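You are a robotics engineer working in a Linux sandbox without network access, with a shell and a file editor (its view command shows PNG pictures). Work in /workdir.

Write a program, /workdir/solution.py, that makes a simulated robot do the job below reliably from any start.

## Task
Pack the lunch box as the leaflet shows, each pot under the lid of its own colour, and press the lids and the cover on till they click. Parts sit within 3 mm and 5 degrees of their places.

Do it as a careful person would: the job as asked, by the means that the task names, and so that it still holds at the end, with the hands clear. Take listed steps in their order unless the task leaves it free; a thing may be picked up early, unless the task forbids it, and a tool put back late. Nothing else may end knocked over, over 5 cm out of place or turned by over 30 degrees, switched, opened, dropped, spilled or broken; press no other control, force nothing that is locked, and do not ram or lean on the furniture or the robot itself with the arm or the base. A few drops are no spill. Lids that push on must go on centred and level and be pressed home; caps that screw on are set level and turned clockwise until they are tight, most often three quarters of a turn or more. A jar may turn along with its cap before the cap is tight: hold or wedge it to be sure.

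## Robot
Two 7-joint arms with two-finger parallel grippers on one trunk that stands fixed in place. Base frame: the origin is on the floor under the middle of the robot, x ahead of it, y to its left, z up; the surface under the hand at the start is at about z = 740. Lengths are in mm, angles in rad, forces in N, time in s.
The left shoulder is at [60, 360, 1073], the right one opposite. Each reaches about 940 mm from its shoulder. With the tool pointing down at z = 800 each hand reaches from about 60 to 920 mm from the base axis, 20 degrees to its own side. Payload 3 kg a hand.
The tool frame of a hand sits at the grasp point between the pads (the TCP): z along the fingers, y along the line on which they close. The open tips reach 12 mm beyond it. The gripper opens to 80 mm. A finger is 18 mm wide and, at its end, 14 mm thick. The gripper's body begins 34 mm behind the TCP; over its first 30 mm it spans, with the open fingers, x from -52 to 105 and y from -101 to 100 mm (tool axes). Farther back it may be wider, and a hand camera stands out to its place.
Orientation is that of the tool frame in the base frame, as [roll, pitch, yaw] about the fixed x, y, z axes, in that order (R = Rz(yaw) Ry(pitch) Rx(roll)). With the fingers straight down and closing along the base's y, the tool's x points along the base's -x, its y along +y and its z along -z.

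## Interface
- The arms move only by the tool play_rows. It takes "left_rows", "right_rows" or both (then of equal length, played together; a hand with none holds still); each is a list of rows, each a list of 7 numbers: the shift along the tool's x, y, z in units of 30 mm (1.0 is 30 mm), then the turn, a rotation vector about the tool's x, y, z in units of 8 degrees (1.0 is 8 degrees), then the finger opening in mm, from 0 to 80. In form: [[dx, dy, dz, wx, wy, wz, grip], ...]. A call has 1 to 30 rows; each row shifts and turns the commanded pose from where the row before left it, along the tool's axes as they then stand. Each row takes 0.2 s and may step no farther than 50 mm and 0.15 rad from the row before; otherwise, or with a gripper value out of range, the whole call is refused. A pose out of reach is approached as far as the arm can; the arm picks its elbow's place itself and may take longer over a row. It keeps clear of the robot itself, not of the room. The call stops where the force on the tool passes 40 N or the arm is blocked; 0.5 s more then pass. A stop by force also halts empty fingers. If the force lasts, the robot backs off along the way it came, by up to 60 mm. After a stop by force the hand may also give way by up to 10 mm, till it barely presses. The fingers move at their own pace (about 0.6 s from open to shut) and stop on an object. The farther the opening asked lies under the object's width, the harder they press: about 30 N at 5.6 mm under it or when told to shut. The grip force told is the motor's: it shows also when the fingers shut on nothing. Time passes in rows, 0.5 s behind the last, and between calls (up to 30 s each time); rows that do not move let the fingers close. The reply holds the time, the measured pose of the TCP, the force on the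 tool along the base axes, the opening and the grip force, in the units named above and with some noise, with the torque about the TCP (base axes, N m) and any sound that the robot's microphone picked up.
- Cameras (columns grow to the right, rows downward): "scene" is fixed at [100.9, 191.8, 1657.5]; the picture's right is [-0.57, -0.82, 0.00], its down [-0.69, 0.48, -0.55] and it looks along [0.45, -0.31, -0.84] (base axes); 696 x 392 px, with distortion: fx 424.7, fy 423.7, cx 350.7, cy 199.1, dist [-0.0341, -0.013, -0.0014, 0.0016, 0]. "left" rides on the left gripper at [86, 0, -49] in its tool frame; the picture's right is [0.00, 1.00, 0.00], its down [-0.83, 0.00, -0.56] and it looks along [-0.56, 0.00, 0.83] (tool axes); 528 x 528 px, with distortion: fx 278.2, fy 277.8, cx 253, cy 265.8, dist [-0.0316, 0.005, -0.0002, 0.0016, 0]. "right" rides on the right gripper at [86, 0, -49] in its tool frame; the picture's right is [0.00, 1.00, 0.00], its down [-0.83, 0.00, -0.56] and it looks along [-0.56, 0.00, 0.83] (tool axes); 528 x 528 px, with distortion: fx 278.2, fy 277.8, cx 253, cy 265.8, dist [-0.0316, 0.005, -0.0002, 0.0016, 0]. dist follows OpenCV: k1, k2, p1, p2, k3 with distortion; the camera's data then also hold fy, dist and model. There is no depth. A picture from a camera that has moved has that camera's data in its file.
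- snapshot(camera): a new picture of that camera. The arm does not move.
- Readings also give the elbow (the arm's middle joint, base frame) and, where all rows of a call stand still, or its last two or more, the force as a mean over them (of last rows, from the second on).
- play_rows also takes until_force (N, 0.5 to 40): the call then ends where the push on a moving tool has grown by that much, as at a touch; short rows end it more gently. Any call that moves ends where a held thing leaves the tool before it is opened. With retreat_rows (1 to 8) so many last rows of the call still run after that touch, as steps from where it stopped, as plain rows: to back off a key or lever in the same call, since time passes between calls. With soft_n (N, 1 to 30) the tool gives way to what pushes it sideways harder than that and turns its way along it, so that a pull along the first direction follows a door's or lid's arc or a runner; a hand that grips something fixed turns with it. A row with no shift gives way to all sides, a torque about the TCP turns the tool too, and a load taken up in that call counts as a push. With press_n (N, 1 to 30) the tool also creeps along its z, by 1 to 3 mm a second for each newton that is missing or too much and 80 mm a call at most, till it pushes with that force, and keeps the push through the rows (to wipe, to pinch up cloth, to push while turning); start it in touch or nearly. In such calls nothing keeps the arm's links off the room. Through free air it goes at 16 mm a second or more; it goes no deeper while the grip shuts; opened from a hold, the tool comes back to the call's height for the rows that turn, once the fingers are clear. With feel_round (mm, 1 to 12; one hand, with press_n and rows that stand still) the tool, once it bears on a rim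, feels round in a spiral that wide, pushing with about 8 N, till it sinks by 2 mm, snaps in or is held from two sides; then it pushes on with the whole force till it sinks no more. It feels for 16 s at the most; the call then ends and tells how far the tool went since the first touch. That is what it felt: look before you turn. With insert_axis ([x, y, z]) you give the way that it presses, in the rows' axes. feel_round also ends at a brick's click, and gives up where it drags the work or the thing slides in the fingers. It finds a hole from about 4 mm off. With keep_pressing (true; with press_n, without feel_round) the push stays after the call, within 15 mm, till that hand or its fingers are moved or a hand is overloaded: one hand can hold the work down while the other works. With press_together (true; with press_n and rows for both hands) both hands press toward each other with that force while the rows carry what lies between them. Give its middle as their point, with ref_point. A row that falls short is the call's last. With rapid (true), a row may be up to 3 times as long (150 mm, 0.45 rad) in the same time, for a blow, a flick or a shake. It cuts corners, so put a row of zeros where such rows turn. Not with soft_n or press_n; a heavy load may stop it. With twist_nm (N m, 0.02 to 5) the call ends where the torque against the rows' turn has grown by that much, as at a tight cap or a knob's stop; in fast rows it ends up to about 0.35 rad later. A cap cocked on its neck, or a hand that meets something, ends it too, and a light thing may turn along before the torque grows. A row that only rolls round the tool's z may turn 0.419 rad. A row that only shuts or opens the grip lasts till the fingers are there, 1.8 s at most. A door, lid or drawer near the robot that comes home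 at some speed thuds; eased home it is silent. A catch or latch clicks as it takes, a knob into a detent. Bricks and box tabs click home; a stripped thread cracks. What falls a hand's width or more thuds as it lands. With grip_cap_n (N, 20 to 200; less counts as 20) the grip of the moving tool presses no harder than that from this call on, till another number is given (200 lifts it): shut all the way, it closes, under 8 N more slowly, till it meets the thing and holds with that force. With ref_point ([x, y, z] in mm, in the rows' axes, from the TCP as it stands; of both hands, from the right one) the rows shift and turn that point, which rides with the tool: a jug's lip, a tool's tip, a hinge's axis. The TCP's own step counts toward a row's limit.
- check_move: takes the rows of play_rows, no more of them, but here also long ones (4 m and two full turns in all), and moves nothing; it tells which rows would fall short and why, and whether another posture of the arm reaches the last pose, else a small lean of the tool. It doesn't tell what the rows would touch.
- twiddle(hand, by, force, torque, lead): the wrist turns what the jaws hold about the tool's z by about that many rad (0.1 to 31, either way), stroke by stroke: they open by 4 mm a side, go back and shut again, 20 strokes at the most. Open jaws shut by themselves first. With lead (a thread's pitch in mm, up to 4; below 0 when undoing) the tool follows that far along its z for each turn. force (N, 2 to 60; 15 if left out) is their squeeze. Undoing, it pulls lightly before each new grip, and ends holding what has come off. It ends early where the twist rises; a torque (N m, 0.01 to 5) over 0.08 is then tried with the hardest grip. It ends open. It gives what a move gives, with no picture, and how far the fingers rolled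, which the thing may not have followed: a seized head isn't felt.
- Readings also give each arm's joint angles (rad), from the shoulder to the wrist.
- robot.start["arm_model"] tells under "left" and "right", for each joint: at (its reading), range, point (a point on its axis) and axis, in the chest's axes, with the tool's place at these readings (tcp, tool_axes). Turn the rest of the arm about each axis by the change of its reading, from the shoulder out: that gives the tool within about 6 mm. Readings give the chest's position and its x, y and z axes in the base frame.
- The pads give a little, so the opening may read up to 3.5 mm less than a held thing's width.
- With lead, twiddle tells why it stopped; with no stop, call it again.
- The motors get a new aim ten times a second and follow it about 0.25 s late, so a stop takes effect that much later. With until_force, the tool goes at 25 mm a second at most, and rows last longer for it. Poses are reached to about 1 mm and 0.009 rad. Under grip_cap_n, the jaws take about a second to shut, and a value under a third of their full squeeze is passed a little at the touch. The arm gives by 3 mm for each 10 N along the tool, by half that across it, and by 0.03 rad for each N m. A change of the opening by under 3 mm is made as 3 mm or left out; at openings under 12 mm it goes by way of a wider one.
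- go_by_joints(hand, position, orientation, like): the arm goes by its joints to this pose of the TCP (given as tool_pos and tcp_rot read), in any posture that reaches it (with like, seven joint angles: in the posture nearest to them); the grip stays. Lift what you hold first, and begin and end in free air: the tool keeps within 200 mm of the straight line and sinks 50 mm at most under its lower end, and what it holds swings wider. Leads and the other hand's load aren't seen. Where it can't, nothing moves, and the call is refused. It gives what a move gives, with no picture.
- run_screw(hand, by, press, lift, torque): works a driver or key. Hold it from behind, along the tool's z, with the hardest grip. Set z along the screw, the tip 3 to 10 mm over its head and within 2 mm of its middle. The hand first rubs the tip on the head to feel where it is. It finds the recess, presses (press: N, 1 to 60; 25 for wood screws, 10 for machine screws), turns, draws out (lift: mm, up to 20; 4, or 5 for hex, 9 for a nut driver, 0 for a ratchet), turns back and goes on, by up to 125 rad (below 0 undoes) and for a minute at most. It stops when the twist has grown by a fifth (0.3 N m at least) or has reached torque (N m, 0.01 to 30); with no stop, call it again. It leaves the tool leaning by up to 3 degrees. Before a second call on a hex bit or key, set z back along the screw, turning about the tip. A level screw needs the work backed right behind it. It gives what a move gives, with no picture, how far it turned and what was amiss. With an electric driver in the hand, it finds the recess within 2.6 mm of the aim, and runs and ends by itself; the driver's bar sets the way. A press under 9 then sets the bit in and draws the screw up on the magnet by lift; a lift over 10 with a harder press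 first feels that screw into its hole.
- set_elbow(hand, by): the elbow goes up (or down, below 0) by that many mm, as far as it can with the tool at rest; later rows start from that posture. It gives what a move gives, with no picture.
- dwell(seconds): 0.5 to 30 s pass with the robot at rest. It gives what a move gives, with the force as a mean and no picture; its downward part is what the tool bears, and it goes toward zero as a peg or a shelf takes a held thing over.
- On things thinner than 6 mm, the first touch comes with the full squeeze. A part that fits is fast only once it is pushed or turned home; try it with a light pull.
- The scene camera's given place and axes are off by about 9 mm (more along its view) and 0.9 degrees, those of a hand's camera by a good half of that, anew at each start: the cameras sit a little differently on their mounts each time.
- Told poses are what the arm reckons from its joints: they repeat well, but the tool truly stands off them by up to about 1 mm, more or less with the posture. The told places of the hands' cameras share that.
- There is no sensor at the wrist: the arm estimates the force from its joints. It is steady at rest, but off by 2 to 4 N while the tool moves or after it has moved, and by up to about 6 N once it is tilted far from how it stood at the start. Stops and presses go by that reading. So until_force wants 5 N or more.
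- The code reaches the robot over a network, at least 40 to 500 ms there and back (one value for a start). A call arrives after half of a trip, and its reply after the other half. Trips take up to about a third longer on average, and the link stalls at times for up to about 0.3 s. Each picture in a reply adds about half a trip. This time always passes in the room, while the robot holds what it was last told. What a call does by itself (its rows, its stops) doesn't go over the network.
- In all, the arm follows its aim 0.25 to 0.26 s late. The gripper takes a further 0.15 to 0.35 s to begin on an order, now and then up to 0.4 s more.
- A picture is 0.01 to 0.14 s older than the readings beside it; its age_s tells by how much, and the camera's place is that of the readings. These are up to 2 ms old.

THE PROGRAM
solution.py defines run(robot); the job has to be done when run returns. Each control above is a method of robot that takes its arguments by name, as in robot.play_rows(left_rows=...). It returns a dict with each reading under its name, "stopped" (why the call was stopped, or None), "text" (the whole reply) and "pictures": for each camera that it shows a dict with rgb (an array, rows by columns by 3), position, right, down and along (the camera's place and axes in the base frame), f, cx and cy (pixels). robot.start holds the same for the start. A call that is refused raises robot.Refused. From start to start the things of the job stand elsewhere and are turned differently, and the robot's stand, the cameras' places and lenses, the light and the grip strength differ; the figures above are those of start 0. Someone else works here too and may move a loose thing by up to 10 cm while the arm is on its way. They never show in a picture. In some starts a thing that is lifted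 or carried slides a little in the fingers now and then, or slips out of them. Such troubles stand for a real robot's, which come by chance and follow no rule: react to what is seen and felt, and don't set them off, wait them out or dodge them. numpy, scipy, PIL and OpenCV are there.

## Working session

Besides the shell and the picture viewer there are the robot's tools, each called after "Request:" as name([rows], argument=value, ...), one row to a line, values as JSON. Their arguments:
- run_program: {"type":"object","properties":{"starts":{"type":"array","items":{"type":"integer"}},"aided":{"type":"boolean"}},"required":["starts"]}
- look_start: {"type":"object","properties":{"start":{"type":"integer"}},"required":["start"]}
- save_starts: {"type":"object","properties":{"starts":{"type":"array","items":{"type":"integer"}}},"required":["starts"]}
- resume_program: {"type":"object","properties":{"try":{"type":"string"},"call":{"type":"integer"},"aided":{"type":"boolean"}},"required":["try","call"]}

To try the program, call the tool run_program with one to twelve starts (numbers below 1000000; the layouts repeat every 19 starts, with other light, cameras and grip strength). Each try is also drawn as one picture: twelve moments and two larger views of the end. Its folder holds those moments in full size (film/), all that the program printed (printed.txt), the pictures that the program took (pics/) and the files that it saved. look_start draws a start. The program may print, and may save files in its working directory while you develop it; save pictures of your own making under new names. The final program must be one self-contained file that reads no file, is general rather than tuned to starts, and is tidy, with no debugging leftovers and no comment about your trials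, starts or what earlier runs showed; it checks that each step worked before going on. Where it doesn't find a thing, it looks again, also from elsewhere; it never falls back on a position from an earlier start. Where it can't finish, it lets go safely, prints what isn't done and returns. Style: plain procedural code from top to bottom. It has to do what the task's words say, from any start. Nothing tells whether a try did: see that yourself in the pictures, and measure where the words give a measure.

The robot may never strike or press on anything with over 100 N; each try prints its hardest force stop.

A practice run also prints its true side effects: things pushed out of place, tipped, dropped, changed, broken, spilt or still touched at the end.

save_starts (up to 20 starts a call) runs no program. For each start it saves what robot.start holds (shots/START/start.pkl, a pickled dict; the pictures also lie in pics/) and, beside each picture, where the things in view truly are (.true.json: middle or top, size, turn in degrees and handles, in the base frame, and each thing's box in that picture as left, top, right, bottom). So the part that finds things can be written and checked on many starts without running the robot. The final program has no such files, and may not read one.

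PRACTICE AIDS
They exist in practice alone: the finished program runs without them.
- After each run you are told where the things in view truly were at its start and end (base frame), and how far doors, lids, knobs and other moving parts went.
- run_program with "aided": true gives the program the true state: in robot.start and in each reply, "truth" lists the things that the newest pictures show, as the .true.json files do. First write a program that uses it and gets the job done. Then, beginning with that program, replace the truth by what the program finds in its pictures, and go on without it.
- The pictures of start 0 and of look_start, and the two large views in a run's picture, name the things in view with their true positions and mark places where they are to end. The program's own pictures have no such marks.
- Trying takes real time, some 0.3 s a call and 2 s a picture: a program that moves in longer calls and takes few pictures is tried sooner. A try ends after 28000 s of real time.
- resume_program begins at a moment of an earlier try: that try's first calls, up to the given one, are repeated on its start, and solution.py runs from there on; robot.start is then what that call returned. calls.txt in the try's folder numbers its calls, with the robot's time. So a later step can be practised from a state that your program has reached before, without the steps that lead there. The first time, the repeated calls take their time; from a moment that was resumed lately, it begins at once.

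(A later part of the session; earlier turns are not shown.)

View /workdir/view/a.png

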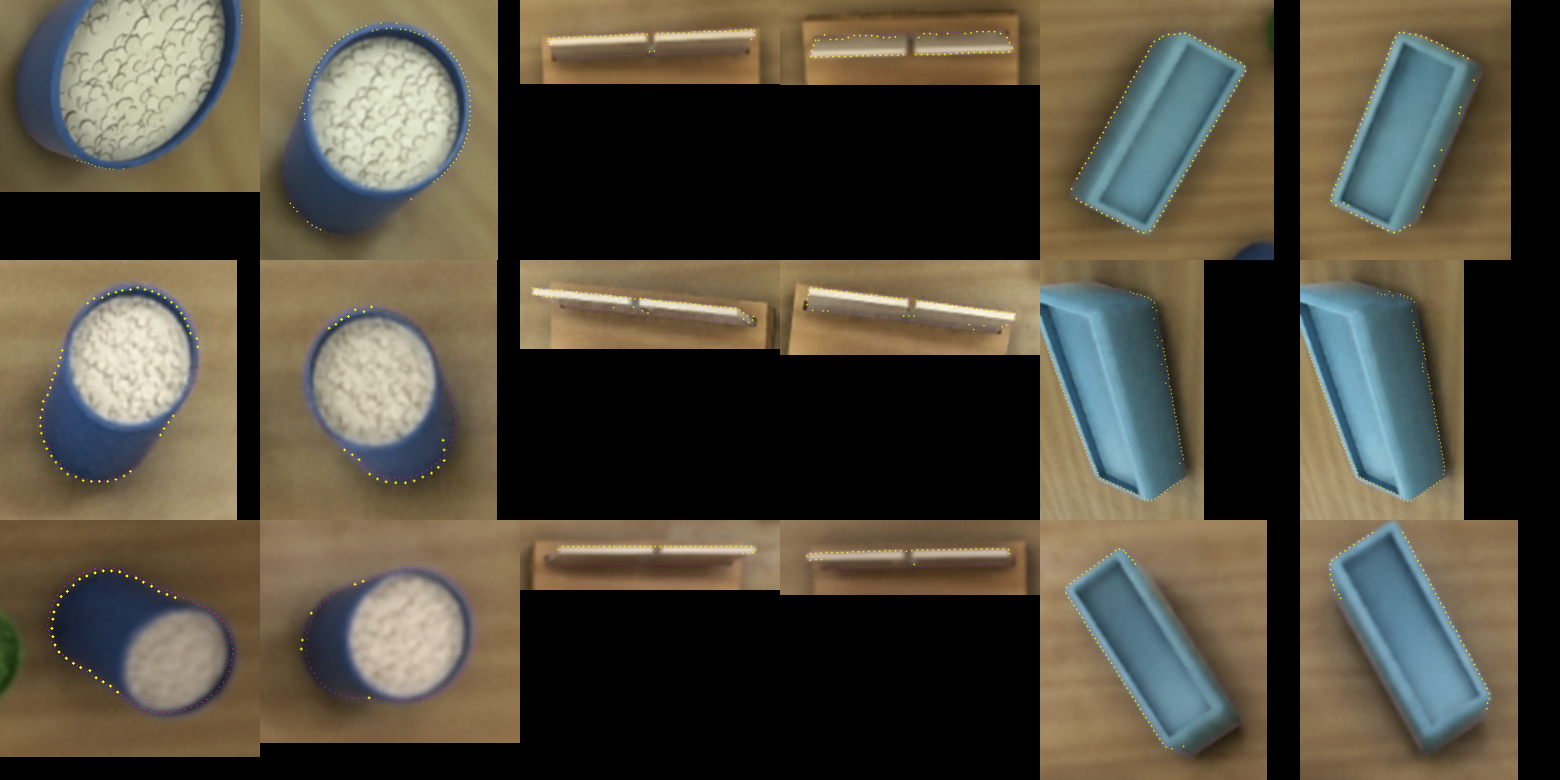

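```bash
cd /workdir; ls; ls src runs; cat src/1_head.py
```

```text
ba.py
col.py
dev_survey.py
geo.py
lib0.py
m1.py
m2.py
m3.py
m4.py
m8.npy
ml.py
mont.py
off.py
pics
runs
shots
solution.py
src
start0
t1.py
t2.py
tr.py
view
runs:
002_start8
003_start8
004_start8
005_start8
006_start8
007_start0
007_start18
007_start2

src:
1_head.py
2_motion.py
3_vision.py
"""Pack the lunch box as its leaflet shows: dividers, pots, lids, ice pack, spoon, cover.

Lengths are in mm and angles in degrees.  A pose is a 4 x 4 matrix in the base frame.  A thing's own frame
sits in the middle of its underside, with x along its length.
"""
from types import SimpleNamespace

import cv2
import numpy as np
from scipy.optimize import least_squares
from scipy.spatial import ConvexHull
from scipy.spatial.transform import Rotation

TABLE = 740.0
HANDS = ("right", "left")
SHOULDER = {"right": np.array([60.0, -360.0, 1073.0]), "left": np.array([60.0, 360.0, 1073.0])}
WRIST_TURN = {"right": (-108.0, 198.0), "left": (-198.0, 108.0)}   # hand's yaw against the arm's bearing
PARKED = {"right": (380.0, -600.0), "left": (380.0, 560.0)}
HIGH = 1020.0                                                       # above everything on the table
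TIP = 12.0                                                          # finger tips beyond the grasp point
CAMERA = np.array([86.0, 0.0, -48.7])                               # nominal place in the tool frame
COLOURS = ("red", "yellow", "green", "blue")

W = SimpleNamespace()                                               # all that is known about robot and table


class Trouble(Exception):
    """A step that cannot be carried through."""


# ---------------------------------------------------------------- poses and solids

def frame(x=0.0, y=0.0, z=0.0, yaw=0.0, pitch=0.0, roll=0.0):
    T = np.eye(4)
    T[:3, :3] = Rotation.from_euler("xyz", [roll, pitch, yaw], degrees=True).as_matrix()
    T[:3, 3] = x, y, z
    return T


def hand_pose(x, y, z, yaw, lean=0.0):
    """Fingers down; the camera looks along the yaw, and a positive lean makes it look more steeply down."""
    return frame(x, y, z, yaw) @ frame(pitch=180.0 + lean)


def shifted(T, dx=0.0, dy=0.0, dz=0.0):
    return frame(dx, dy, dz) @ T


def at_height(T, z):
    return shifted(T, dz=z - T[2, 3])


def apply(T, points):
    return np.asarray(points, float) @ T[:3, :3].T + T[:3, 3]


def inverse(T):
    return np.linalg.inv(T)


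def wrap(angle, period=360.0):
    return (angle + period / 2) % period - period / 2


def heading(T):
    return np.degrees(np.arctan2(-T[0, 1], T[1, 1]))


def slant(T):
    return np.degrees(np.arccos(min(1.0, abs(T[2, 2]))))


def gap(A, B):
    return np.linalg.norm(A[:2, 3] - B[:2, 3])


def solid(points):
    points = np.asarray(points, float)
    return SimpleNamespace(points=points, faces=np.unique(ConvexHull(points).equations.round(6), axis=0))


def block(xs, ys, zs):
    return solid([(x, y, z) for x in xs for y in ys for z in zs])


def rounded(length, width, radius, levels, x=0.0):
    """A block with round corners; levels are pairs of a height and of how far the side is set in there."""
    points = []
    for z, inset in levels:
        for k, (sx, sy) in enumerate(((1, 1), (-1, 1), (-1, -1), (1, -1))):
            for a in np.radians(np.linspace(0, 90, 4) + 90 * k):
                r = max(radius - inset, 0.1)
                points.append((x + sx * (length / 2 - inset - r) + r * np.cos(a),
                               sy * (width / 2 - inset - r) + r * np.sin(a), z))
    return solid(points)


def turned(levels, x=0.0, stretch=1.0):
    """A round body; levels are pairs of a height and a radius."""
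    angles = np.radians(np.arange(0, 360, 9))
    return solid([(x + stretch * r * np.cos(a), r * np.sin(a), z) for z, r in levels for a in angles])


# ---------------------------------------------------------------- the kit and the leaflet's plan

def part(colour, outline, size, seat, rest=0.0, period=180.0, body=None):
    """outline: the solids of that colour; seat: the place in the box; rest: how high above the table it waits;
    period: the turn after which it looks the same (0 for round things)."""
    return SimpleNamespace(colour=colour, outline=outline, body=body or outline, size=size, seat=seat,
                           rest=rest, period=period)


FLOOR, RIM, FLANGE, CROSS, PARTITION, POCKET = 3.0, 26.0, 17.5, -26.4, 38.9, 65.4
CELLS = {"red": (-59.4, 31.0), "yellow": (6.6, 31.0), "green": (-59.4, -31.0), "blue": (6.6, -31.0)}
HANDLE = rounded(70, 14, 2.5, [(41, 0), (55.2, 0), (57, 1.8)])
KIT = {
    "box": part("teal", [block((-97, 97), (-66.5, 66.5), (15.5, FLANGE)),
                         rounded(187, 126, 5, [(2, 2), (4, 0), (24.8, 0), (RIM, 1.2)])],
                (194, 133, RIM), None, period=360.0,
                body=[block((-93.5, 93.5), (60, 63), (0, RIM)), block((-93.5, 93.5), (-63, -60), (0, RIM)),
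                      block((90.5, 93.5), (-63, 63), (0, RIM)), block((-93.5, -90.5), (-63, 63), (0, RIM)),
                      block((37.6, 40.2), (-63, 63), (0, RIM))]),
    "white divider": part("white", [block((-63.5, 63.5), (-2, 2), (8, 32))], (127, 4, 32),
                          frame(CROSS, 0, FLOOR), rest=4.0),
    "orange divider": part("orange", [block((-59.5, 59.5), (-2, 2), (8, 32))], (119, 4, 32),
                           frame(CROSS, 0, FLOOR, 90), rest=4.0),
}
for _colour in COLOURS:
    KIT[_colour + " pot"] = part(_colour, [turned([(0, 23.6), (37, 24.4), (40, 24.4), (42, 23.0)])], (49, 49, 42),
                                 frame(*CELLS[_colour], FLOOR), period=0.0)
for _colour in COLOURS:
    KIT[_colour + " lid"] = part(_colour, [turned([(0, 27.7), (11, 27.7), (12, 26.8)])], (55.5, 55.5, 12),
                                 frame(*CELLS[_colour], FLOOR + 32), period=0.0)
KIT["ice pack"] = part("ice", [rounded(116, 47, 4, [(0, 4), (1.2, 1.2), (4, 0), (30, 0), (32.8, 1.2), (34, 4)])],
                       (116, 47, 34), frame(POCKET, 0, FLOOR, 90))
KIT["spoon"] = part("white", [rounded(66, 12, 2, [(0, 1.2), (1.2, 0), (10.8, 0), (12, 1.2)], x=-17),
                              turned([(2.5, 8), (5, 11.5), (10, 14.5)], x=31, stretch=1.3)],
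                    (100, 29, 12), frame(POCKET, 0, FLOOR + 28, 90), period=360.0)
KIT["cover"] = part("teal", [HANDLE], (194, 133, 57), frame(0, 0, FLANGE),
                    body=[HANDLE, block((-97, 97), (-66.5, 66.5), (0, 41))])
STEPS = list(KIT)[1:]
```

```bash
cd /workdir; cat src/2_motion.py; cat dev_survey.py; cat off.py; cat t1.py; cat mont.py; cat tr.py
```

```text
# ---------------------------------------------------------------- moving the arms

def measured(hand):
    """The tool's pose as last read, in the frame that the hand camera's places are told in."""
    T = np.eye(4)
    T[:3, :3] = Rotation.from_euler("xyz", W.reply[hand + "_tcp_rot"]).as_matrix()
    T[:3, 3] = W.reply[hand + "_tool_pos"] - W.reading_offset[hand]
    return T


def opening(hand):
    return W.reply[hand + "_gripper_width"]


def stretch(hand, T):
    """How far the wrist is from the shoulder with the tool at this pose; the arm is straight at 719."""
    flange = T[:3, 3] - 207 * T[:3, 2] - SHOULDER[hand]
    outward = flange - T[:3, 2] * (flange @ T[:3, 2])
    return np.linalg.norm(flange - 88 * outward / np.linalg.norm(outward))


def bearing(hand, T):
    x, y = T[:2, 3] - SHOULDER[hand][:2]
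    return np.degrees(np.arctan2(y, x))


def wrist_turn(hand, T):
    middle = np.mean(WRIST_TURN[hand])
    return middle + wrap(heading(T) - bearing(hand, T) - middle)


def in_reach(hand, T, longest=704.0):
    low, high = WRIST_TURN[hand]
    return 230 < stretch(hand, T) < longest and low < wrist_turn(hand, T) < high


def drawn_in(hand, T, longest=698.0):
    """The pose, moved towards the shoulder as far as it takes to be within reach."""
    inward = SHOULDER[hand][:2] - T[:2, 3]
    while stretch(hand, T) > longest:
        T = shifted(T, *(inward / np.linalg.norm(inward)))
    return T


def between(hand, A, B, step=30.0):
    """Poses from A to B along a straight line; the hand turns the way round that its wrist allows."""
    yaw = wrist_turn(hand, B) + bearing(hand, B) - wrist_turn(hand, A) - bearing(hand, A)
    tilt = Rotation.from_matrix((frame(yaw=yaw) @ A)[:3, :3].T @ B[:3, :3]).as_rotvec()
    turn = abs(np.radians(yaw)) + np.linalg.norm(tilt)
    count = max(1, int(np.ceil(max(np.linalg.norm(B[:3, 3] - A[:3, 3]) / step, turn / 0.14))))
    longest = max(700.0, stretch(hand, A), stretch(hand, B)) + 2
    poses = []
    for t in np.arange(1, count + 1) / count:
        T = frame(yaw=t * yaw) @ A
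        T[:3, :3] = T[:3, :3] @ Rotation.from_rotvec(t * tilt).as_matrix()
        T[:3, 3] = (1 - t) * A[:3, 3] + t * B[:3, 3]
        poses.append(drawn_in(hand, T, longest))
    return poses


def play(hand, poses, **options):
    """Lead the hand through the poses; tells whether it got through without a stop."""
    for first in range(0, len(poses), 30):
        rows = []
        for T in poses[first:first + 30]:
            step = inverse(W.aim[hand]) @ T
            turn = np.degrees(Rotation.from_matrix(step[:3, :3]).as_rotvec())
            rows.append([float(v) for v in (*(step[:3, 3] / 30), *(turn / 8), W.grip[hand])])
            W.aim[hand] = T
        W.reply = W.robot.play_rows(**{hand + "_rows": rows}, **options)
        lag = np.linalg.norm(measured(hand)[:3, 3] - W.aim[hand][:3, 3])
        if W.reply["stopped"] or (lag > 4 and not options):
            W.aim[hand] = measured(hand)
            return False
    return True


def move(hand, *targets, step=30.0, **options):
    poses = [W.aim[hand]]
    for T in targets:
        poses += between(hand, poses[-1], T, step)
    return play(hand, poses[1:] + poses[-1:], **options)


def set_grip(hand, width):
    W.grip[hand] = float(np.clip(width, 0, 80))
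    play(hand, [W.aim[hand]] * 3)


def park(hand):
    home = hand_pose(*PARKED[hand], HIGH, 0)
    if gap(W.aim[hand], home) > 20:
        move(hand, drawn_in(hand, at_height(W.aim[hand], HIGH)), home)


def take_turn(hand):
    """One arm works at a time; the other one waits out of the way."""
    park("left" if hand == "right" else "right")


import pickle
def run(robot):
    W.robot=robot; W.reply=robot.start; W.reading_offset={h:np.zeros(3) for h in HANDS}
    W.aim={h:measured(h) for h in HANDS}; W.grip={h:80. for h in HANDS}
    log=[]
    T={t['name']:t for t in robot.start['truth']}; box=T['lunch box']['centre']
    def shot(hand,tag,P):
        if not move(hand,drawn_in(hand,P)): print('STOP',W.reply['stopped'])
        e=measured(hand)[:3,3]-W.aim[hand][:3,3]
        if np.linalg.norm(e)>2.5: print(tag,hand,'err',e,W.reply[hand+'_joint angles'])
        r=robot.snapshot(camera=hand)
        log.append(dict(hand=hand,tag=tag,picture=r['pictures'][hand],tool=measured(hand),width=opening(hand),truth=r['truth'],q=W.reply[hand+'_joint angles']))
    for hand,spots in (('left',((450,200),(720,200),(700,-30))),('right',((700,-170),(720,-450),(450,-450),(450,-130)))):
        take_turn(hand)
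        for x,y in spots: shot(hand,'survey',hand_pose(x,y,HIGH,0,25))
        B=frame(*box); az=bearing(hand,B); s=1 if hand=='right' else -1
        for turn,z,lean in ((-90,860,0),(-90,850,28),(0,860,0),(90,860,0),(90,850,28),(180,860,0)):
            yaw=az+s*turn; P=hand_pose(box[0],box[1],z,yaw,lean); P=shifted(P,*(frame(yaw=yaw)[:2,0]*lean*1.6))
            if turn==-90 and lean==0: move(hand,drawn_in(hand,at_height(P,HIGH)))
            shot(hand,'calib',P)
    pickle.dump(log,open('log.pkl','wb'))
import sys,pickle,glob,time
src=''.join(open(f).read() for f in sorted(glob.glob('src/[0-9]_*.py')))
exec(compile(src,'main','exec'))
from mont import mont,up
np.set_printoptions(precision=2,suppress=True,linewidth=220)
TN={'box':'lunch box','cover':'lunch box cover','spoon':'picnic spoon'}
def load(d):
    L=pickle.load(open(d+'/log.pkl','rb')); V=[]; TR={}
    for e in L:
        v=make_view(e['hand'],e['picture'],e['tool'],e['width']); v.tag=e['tag']; v.e=e; V.append(v)
        for t in e['truth'] or []: TR.setdefault(t['name'],t)
    W.things={}; W.held=None; W.mount={h:np.eye(4) for h in HANDS}; W.balance={h:white_balance([v for v in V if v.hand==h and v.tag=='survey']) for h in HANDS}
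    return V,TR
def terr(name,T,TR):
    t=TR[TN.get(name,name)]; yaw=t['yaw']+(90 if name in('ice pack','spoon') else 0)
    return np.r_[T[:2,3]-t['centre'][:2],wrap(heading(T)-yaw,KIT[name].period) if KIT[name].period else 0]
def show(v,items,k=1,reach=3,crop=False):
    im=up(v.rgb[:,:,::-1].copy(),k) if k!=1 else v.rgb[:,:,::-1].copy(); al=[]
    for name,T in items:
        p=project(v,apply(T,outline(v,name,T,2)[0])); al.append(p); e=find_edges(v,name,T,reach)
        for q in (p+.5)*k: im[int(q[1]),int(q[0])]=(255,0,255)
        if k>1:
            for q in (e.pixels+.5)*k: cv2.circle(im,(int(q[0]),int(q[1])),1,(0,255,255),-1)
    if crop:
        al=np.concatenate(al); a=np.clip(al.min(0)-15,0,527)*k; b=np.clip(al.max(0)+15,0,527)*k; im=im[int(a[1]):int(b[1]),int(a[0]):int(b[0])]
    return im
from off import *
for d in sys.argv[1:]:
    V,TR=load(d); t0=time.time(); print(d,W.balance)
    SV=[v for v in V if v.tag=='survey']
    B=detect([v for v in SV if v.hand=='right'],'box',4); print('box',terr('box',B,TR))
    for h in HANDS:
        ok=calibrate(h,[v for v in V if v.hand==h],B); print(h,ok,W.debug[0],[ '%.2f/%d'%s for s in W.debug[1]],terr('box',W.things['box'],TR))
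    print('t',time.time()-t0)
    for n in STEPS:
        T=detect(SV,n)
        if T is None: print(n,'NOT FOUND'); continue
        W.things[n]=T; print('%-15s'%n,terr(n,T,TR),'%.2f %d'%support(SV,n,T,2))
    print('t',time.time()-t0)
mont([up(show(v,W.things.items()),.74) for v in SV],4,'view/a.png')
import sys,cv2,numpy as np,glob
def mont(ims,cols,out):
    ims=list(ims)
    h=max(i.shape[0] for i in ims); w=max(i.shape[1] for i in ims)
    ims=[cv2.copyMakeBorder(i,0,h-i.shape[0],0,w-i.shape[1],cv2.BORDER_CONSTANT) for i in ims]
    while len(ims)%cols: ims.append(np.zeros_like(ims[0]))
    cv2.imwrite(out,np.vstack([np.hstack(ims[j:j+cols]) for j in range(0,len(ims),cols)]))
def up(im,k): return cv2.resize(im,None,fx=k,fy=k,interpolation=cv2.INTER_CUBIC if k>1 else cv2.INTER_AREA)
if __name__=='__main__':
    d,cols,k=sys.argv[1],int(sys.argv[2]),float(sys.argv[3])
    fs=sorted(f for f in glob.glob(d+'/pics/*.png') if not f.split('/')[-1].startswith('000'))
    idx=[int(a) for a in sys.argv[4:]] or range(len(fs))
    ims=[]
    for i in idx:
        im=up(cv2.imread(fs[i]),k); cv2.putText(im,f'{i} {fs[i][-13:-4]}',(4,16),0,0.5,(255,255,255),1); ims.append(im)
    mont(ims,cols,'view/a.png')
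import json,pickle,numpy as np
def truth(i):
    T={}
    for c in ('scene','right','left'):
        for t in json.load(open(f'shots/{i}/pics/000_{c}.true.json'))['things']: T[t['name']]=t
    return T
def start(i): return pickle.load(open(f'shots/{i}/start.pkl','rb'))
```

```bash
cd /workdir; cat src/3_vision.py
```

```text
# ---------------------------------------------------------------- pictures

def snapshot(hand):
    picture = W.robot.snapshot(camera=hand)["pictures"][hand]
    return make_view(hand, picture, measured(hand), opening(hand))


def make_view(hand, picture, tool, width):
    told = np.eye(4)
    u, _, v = np.linalg.svd(np.column_stack([picture["right"], picture["down"], picture["along"]]))
    told[:3, :3], told[:3, 3] = u @ v, picture["position"]
    lens = np.array([[picture["f"], 0, picture["cx"]], [0, picture.get("fy", picture["f"]), picture["cy"]], [0, 0, 1]])
    return SimpleNamespace(hand=hand, told=told, lens=lens, dist=np.array(picture.get("dist", [0.0] * 5), float),
                           rgb=picture["rgb"], tool=told @ inverse(NOMINAL_MOUNT), read=tool, opening=width)


NOMINAL_MOUNT = frame(*CAMERA, 90, 0, -34.2)


def camera(view, mount=None):
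    return view.told @ (W.mount[view.hand] if mount is None else mount)


def project(view, points, mount=None):
    """Pixels of points; those that are not ahead of the camera land far outside the picture."""
    q = apply(inverse(camera(view, mount)), points)
    depth = np.maximum(q[..., 2], 0.6 * np.hypot(q[..., 0], q[..., 1]) + 1e-6)
    x, y = q[..., 0] / depth, q[..., 1] / depth
    k1, k2, p1, p2, k3 = view.dist
    r = x * x + y * y
    g = 1 + r * (k1 + r * (k2 + r * k3))
    return np.stack([view.lens[0, 0] * (x * g + 2 * p1 * x * y + p2 * (r + 2 * x * x)) + view.lens[0, 2],
                     view.lens[1, 1] * (y * g + p1 * (r + 2 * y * y) + 2 * p2 * x * y) + view.lens[1, 2]], -1)


def on_plane(view, pixels, z):
    flat = cv2.undistortPoints(np.array(pixels, float).reshape(-1, 1, 2), view.lens, view.dist)[:, 0]
    eye = camera(view)
    rays = np.column_stack([flat, np.ones(len(flat))]) @ eye[:3, :3].T
    return eye[:3, 3] + rays * ((z - eye[2, 3]) / np.minimum(rays[:, 2], -0.05))[:, None]


def band(x, low, high, soft):
    return np.clip(np.minimum(x - low, high - x) / soft + 0.5, 0, 1)


def likeness(view, rgb, colour):
    """How well pixels match a colour of the kit, from 0 to 1, once the camera's colour cast is taken out."""
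    balanced = rgb.astype(np.float32) * W.balance[view.hand] / 255
    h, s, v = np.moveaxis(cv2.cvtColor(balanced, cv2.COLOR_RGB2HSV), -1, 0)
    if colour == "white":
        return band(s, -1, 0.32, 0.1) * band(v, 0.4, 9, 0.1)
    if colour == "table":
        wood = band(h, 24, 46, 2) * band(s, 0.36, 0.66, 0.02)
        mat = band(h, 60, 110, 2) * band(s, 0.2, 0.48, 0.02)
        return np.maximum(wood, mat) * band(v, 0.15, 9, 0.02)
    middle, spread, soft, pale = {"teal": (155, 31, 20, 0.1), "ice": (194, 18, 12, 0.12), "blue": (232, 26, 8, 0.22),
                                  "green": (102, 32, 16, 0.4), "red": (0, 17, 8, 0.4),
                                  "yellow": (46, 13, 4, 0.63), "orange": (20, 10, 4, 0.66)}[colour]
    return band(wrap(h - middle), -spread, spread, soft) * band(s, pale, 9, 0.1)


def white_balance(views):
    """Gains that give the table's wood its usual hue."""
    pixels = np.concatenate([view.rgb[:330:4, ::4].reshape(-1, 3) for view in views]).astype(np.float32)
    h, s, _ = cv2.cvtColor(pixels[None] / 255, cv2.COLOR_RGB2HSV)[0].T
    wood = pixels[(h > 20) & (h < 50) & (s > 0.28) & (s < 0.65)]
    return np.array([1.225, 1.0, 0.662], np.float32) / np.median(wood / wood[:, 1:2], axis=0)


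def sample(image, pixels):
    pixels = pixels.astype(np.float32)
    return cv2.remap(image, pixels[..., 0], pixels[..., 1], cv2.INTER_LINEAR)


def in_picture(view, pixels):
    rows, columns = view.rgb.shape[:2]
    return (pixels > 5).all(-1) & (pixels[..., 0] < columns - 6) & (pixels[..., 1] < rows - 50)


# ---------------------------------------------------------------- fitting the outlines of things

def fingers(width, margin=1.5):
    """The fingers as solids in the tool frame."""
    solids = []
    for side in (1, -1):
        sections = ((TIP + margin, 0, 14), (-6, 0, 14), (-36, 0, 28))
        for pair in (sections[:2], sections[1:]):
            solids.append(solid([(x * (10 + margin), side * (width / 2 + y), z) for z, inner, outer in pair
                                 for x in (-1, 1) for y in (inner - margin, outer + margin)]))
    return solids


def crosses(eye, points, T, shape, far):
    """Whether the sight line to each point meets a convex solid before the share `far` of its length."""
    back = inverse(T)
    eye = apply(back, eye)
    start = shape.faces[:, :3] @ eye + shape.faces[:, 3]
    slope = (apply(back, points) - eye) @ shape.faces[:, :3].T
    t = -start / np.where(abs(slope) < 1e-9, 1e-9, slope)
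    enter = np.where(slope < 0, t, 0).max(1)
    return enter < np.minimum(np.where(slope >= 0, t, np.inf).min(1), far)


def hidden(view, points, ignore=()):
    """Whether points lie behind the fingers or behind other things."""
    eye = camera(view)[:3, 3]
    screens = [(view.tool, shape) for shape in fingers(view.opening)]
    for name, T in W.things.items():
        if name not in ignore:
            screens += [(T, shape) for shape in KIT[name].body]
    if W.held and W.held.hand == view.hand and W.held.name not in ignore:
        screens += [(view.tool @ W.held.pose, shape) for shape in KIT[W.held.name].body]
    return np.any([crosses(eye, points, T, shape, 0.99) for T, shape in screens], axis=0)


def outline(view, name, T, spacing=3.0):
    """Points on the visible outline of a thing, in its own frame, and the way the outline runs there."""
    eye = camera(view)
    shapes = KIT[name].outline
    points, runs = [np.zeros((0, 3))], [np.zeros((0, 3))]
    for shape in shapes:
        q = apply(inverse(eye) @ T, shape.points)
        if q[:, 2].min() < 10:
            continue
        flat = view.lens[0, 0] * q[:, :2] / q[:, 2:]
        a = cv2.convexHull(flat.astype(np.float32), returnPoints=False)[:, 0]
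        b = np.roll(a, -1)
        ends = np.concatenate([[0], np.cumsum(np.linalg.norm(flat[b] - flat[a], axis=1))])
        along = np.arange(spacing / 2, min(ends[-1], 6000), spacing)
        k = np.searchsorted(ends, along) - 1
        t = (along - ends[k]) / (ends[k + 1] - ends[k])
        t = t * q[a[k], 2] / (t * q[a[k], 2] + (1 - t) * q[b[k], 2])
        run = shape.points[b[k]] - shape.points[a[k]]
        p = shape.points[a[k]] + run * t[:, None]
        keep = in_picture(view, project(view, apply(T, p)))
        for other in shapes:
            if other is not shape:
                keep &= ~crosses(eye[:3, 3], apply(T, p), T, other, np.inf)
        points.append(p[keep])
        runs.append((run / np.linalg.norm(run, axis=1)[:, None])[keep])
    points, runs = np.concatenate(points), np.concatenate(runs)
    keep = ~hidden(view, apply(T, points), ignore=(name,))
    return points[keep], runs[keep]


def find_edges(view, name, T, reach):
    """Search across the expected outline for the place where the thing's colour ends."""
    points, runs = outline(view, name, T)
    edges = SimpleNamespace(view=view, expected=len(points), points=points, pixels=np.zeros((0, 2)),
                            normals=np.zeros((0, 2)))
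    if not len(points):
        return edges
    pixels = project(view, apply(T, points))
    tangents = project(view, apply(T, points + 0.01 * runs)) - pixels
    tangents /= np.linalg.norm(tangents, axis=1)[:, None] + 1e-12
    normals = np.column_stack([tangents[:, 1], -tangents[:, 0]])
    offsets = np.arange(-reach - 4, reach + 4.1, 0.5)
    image = view.rgb.astype(np.float32)
    profile = np.mean([sample(image, (pixels + k * tangents)[:, None] + normals[:, None] * offsets[:, None])
                       for k in (-1, 0, 1)], axis=0)
    match = likeness(view, profile, KIT[name].colour)
    drop = np.zeros_like(match)
    drop[:, 5:-5] = np.maximum(match[:, :-10], match[:, 3:-7]) - np.minimum(match[:, 10:], match[:, 7:-3])
    slope = np.pad(np.linalg.norm(profile[:, 2:] - profile[:, :-2], axis=2), ((0, 0), (1, 1)))
    peak = (slope >= np.roll(slope, 1, 1)) & (slope > np.roll(slope, -1, 1)) & (abs(offsets) <= reach)
    merit = peak * (drop > 0.4) * (slope > 5) * drop * np.sqrt(slope) * np.exp(-0.5 * (offsets / reach) ** 2)
    found = merit.max(1) > 0
    best = merit.argmax(1)[found]
    before, top, after = (slope[found][np.arange(len(best)), best + k] for k in (-1, 0, 1))
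    offset = offsets[best] + 0.25 * (before - after) / np.minimum(before - 2 * top + after, -1e-6)
    edges.points, edges.normals = points[found], normals[found]
    edges.pixels = pixels[found] + normals[found] * offset[:, None]
    return edges


def misfit(edges, T, mount=None):
    return ((project(edges.view, apply(T, edges.points), mount) - edges.pixels) * edges.normals).sum(1)


def support(views, name, T, within=1.5):
    """The share of the expected outline that the pictures show, and the number of points expected."""
    found = [find_edges(view, name, T, within + 1) for view in views]
    expected = sum(edges.expected for edges in found)
    return sum((abs(misfit(edges, T)) < within).sum() for edges in found) / max(expected, 1), expected


def fit(views, name, T, reaches=(12, 6, 3, 2), free=None):
    """Move a pose till the thing's outline lies on the edges in the pictures.

    free names the ways in which it may move, in its own frame; by default it slides and turns on its support.
    """
    free = free or (("x", "y", "yaw") if KIT[name].period else ("x", "y"))
    for reach in reaches:
        found = [find_edges(view, name, T, reach) for view in views]
        if sum(len(edges.points) for edges in found) < 12:
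            break

        def errors(x):
            moved = T @ frame(**dict(zip(free, x)))
            return np.concatenate([misfit(edges, moved) + x[-1] for edges in found] + [0.1 * x[:-1], 4 * x[-1:]])

        x = least_squares(errors, np.zeros(len(free) + 1), loss="cauchy", f_scale=reach / 4, xtol=1e-3, ftol=1e-4).x
        T = T @ frame(**dict(zip(free, x)))
    return T


# ---------------------------------------------------------------- finding things

def guesses(view, name):
    """Rough poses from the patches of the thing's colour that have about its size."""
    thing = KIT[name]
    points = np.concatenate([shape.points for shape in thing.outline])
    length, width, height = np.ptp(points, axis=0)
    mask = (likeness(view, view.rgb, thing.colour) > 0.5).astype(np.uint8)
    mask = cv2.morphologyEx(mask, cv2.MORPH_CLOSE, np.ones((5, 5), np.uint8))
    for contour in cv2.findContours(mask, cv2.RETR_LIST, cv2.CHAIN_APPROX_SIMPLE)[0]:
        if cv2.arcLength(contour, True) < 50:
            continue
        level = TABLE + thing.rest + points[:, 2].mean()
        spots = on_plane(view, contour[:, 0], level)[:, :2].astype(np.float32)
        (x, y), (a, b), yaw = cv2.minAreaRect(spots)
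        if a < b:
            a, b, yaw = b, a, yaw + 90
        if 0.7 * length < a < 1.15 * length + 1.5 * height and 0.6 * width < b < 1.15 * width + 1.5 * height:
            for flip in ((0, 180) if name == "spoon" else (0,)):
                yield frame(x, y, TABLE + thing.rest, yaw + flip)


def box_way_round(views, T):
    """Of the two ways the box may lie, the one that has its partition where the pictures show it."""
    def contrast(pose):
        total = 0.0
        for view in views:
            lines = np.array([[(PARTITION + dx, y, RIM) for y in range(-50, 51, 5)] for dx in (-3.5, 0, 3.5)])
            pixels = project(view, apply(pose, lines))
            if in_picture(view, pixels).all():
                before, top, after = np.median(sample(view.rgb, pixels)[..., 1], axis=1)
                total += abs(top - before) + abs(top - after)
        return total
    return max((T, T @ frame(yaw=180)), key=contrast)


def detect(views, name, within=2.0):
    """The pose of a thing on the table that the pictures support best, or None."""
    best, best_share, tried = None, 0.5, []
    for view in views:
        for T in guesses(view, name):
            if any(gap(T, old) < 5 and abs(wrap(heading(T) - heading(old), KIT[name].period or 1)) < 5 for old in tried):
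                continue
            T = fit([view], name, T, (12, 6, 3))
            if support([view], name, T)[0] > 0.45:
                T = fit(views, name, T, (5, 3))
                share, expected = support(views, name, T, within)
                tried.append(T)
                if share > best_share and expected > 40:
                    best, best_share = T, share
    if name == "box" and best is not None:
        best = box_way_round(views, best)
    return best


def calibrate(hand, views, T):
    """Fit the camera's true seat on the hand together with the box's pose; tells whether all views agree."""
    x = np.zeros(11)
    for reach in (14, 7, 4, 2, 2):
        found = [find_edges(view, "box", T @ frame(*x[6:10]), reach) for view in views]

        def errors(x):
            mount, pose = frame(*x[:6]), T @ frame(*x[6:10])
            return np.concatenate([misfit(edges, pose, mount) + x[10] for edges in found]
                                  + [0.1 * x[:3], x[3:6], 8 * x[8:9], 4 * x[10:]])

        x = least_squares(errors, x, loss="soft_l1", f_scale=reach / 6, xtol=1e-4, ftol=1e-5).x
        W.mount[hand] = frame(*x[:6])
    T = T @ frame(*x[6:10])
    shares = [support([view], "box", T) for view in views]
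    W.things["box"] = at_height(T, TABLE)
    W.debug = x, shares
    return all(share > 0.5 for share, expected in shares if expected > 60)
```

```bash
cd /workdir; ls runs/007_start0 runs/007_start0/pics | head -60; python3 t1.py runs/007_start0 2>&1 | tail -22
```

```text
runs/007_start0:
calls.txt
film
film.png
log.pkl
pics
printed.txt
solution.py

runs/007_start0/pics:
000_left.json
000_left.png
000_right.json
000_right.png
000_scene.json
000_scene.png
003_left.json
003_left.png
006_left.json
006_left.png
008_left.json
008_left.png
012_left.json
012_left.png
014_left.json
014_left.png
017_left.json
017_left.png
019_left.json
019_left.png
021_left.json
021_left.png
024_left.json
024_left.png
029_right.json
029_right.png
032_right.json
032_right.png
034_right.json
034_right.png
036_right.json
036_right.png
041_right.json
041_right.png
043_right.json
043_right.png
046_right.json
046_right.png
048_right.json
048_right.png
051_right.json
051_right.png
053_right.json
053_right.png
runs/007_start0 {'right': array([1.  , 1.  , 1.02], dtype=float32), 'left': array([1.09, 1.  , 0.98], dtype=float32)}
box [-6.53  0.57 -0.29]
right True [ 1.86  2.88  1.21  0.32 -0.41 -0.48 -6.53 -3.37  0.2  -0.27 -0.39] ['0.74/175', '0.89/180', '0.98/63', '0.95/97', '0.89/341', '0.99/346', '0.97/350', '0.99/341', '0.94/344', '0.98/350'] [ 0.66 -0.96 -0.56]
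left True [ 0.46 -3.39 10.34  0.18  0.1  -0.33 -6.3  -2.06 -1.11 -0.29 -0.38] ['0.52/23', '0.00/0', '0.98/127', '0.87/252', '1.00/242', '0.99/193', '0.83/203', '0.83/203', '0.57/251'] [-0.36 -1.83 -0.58]
t 0.8360161781311035
white divider   [ 0.79  0.11 -0.09] 0.64 262
orange divider  [ 0.77 -0.61 -0.18] 0.99 251
red pot         [ 0.86 -1.41  0.  ] 0.91 182
yellow pot      [ 0.03 -2.19  0.  ] 0.90 209
green pot       [2.03 0.34 0.  ] 0.96 155
blue pot NOT FOUND
red lid         [ 0.22 -0.75  0.  ] 0.99 231
yellow lid      [ 0.98 -0.4   0.  ] 0.89 255
green lid       [ 0.87 -1.    0.  ] 0.97 217
blue lid        [-0.17 -2.31  0.  ] 0.92 107
ice pack        [ 0.84 -0.14  0.68] 0.82 360
spoon           [ 1.58 -0.82 -0.09] 0.85 122
cover           [ 0.6  -0.18 -0.26] 1.00 101
t 5.690562725067139
```

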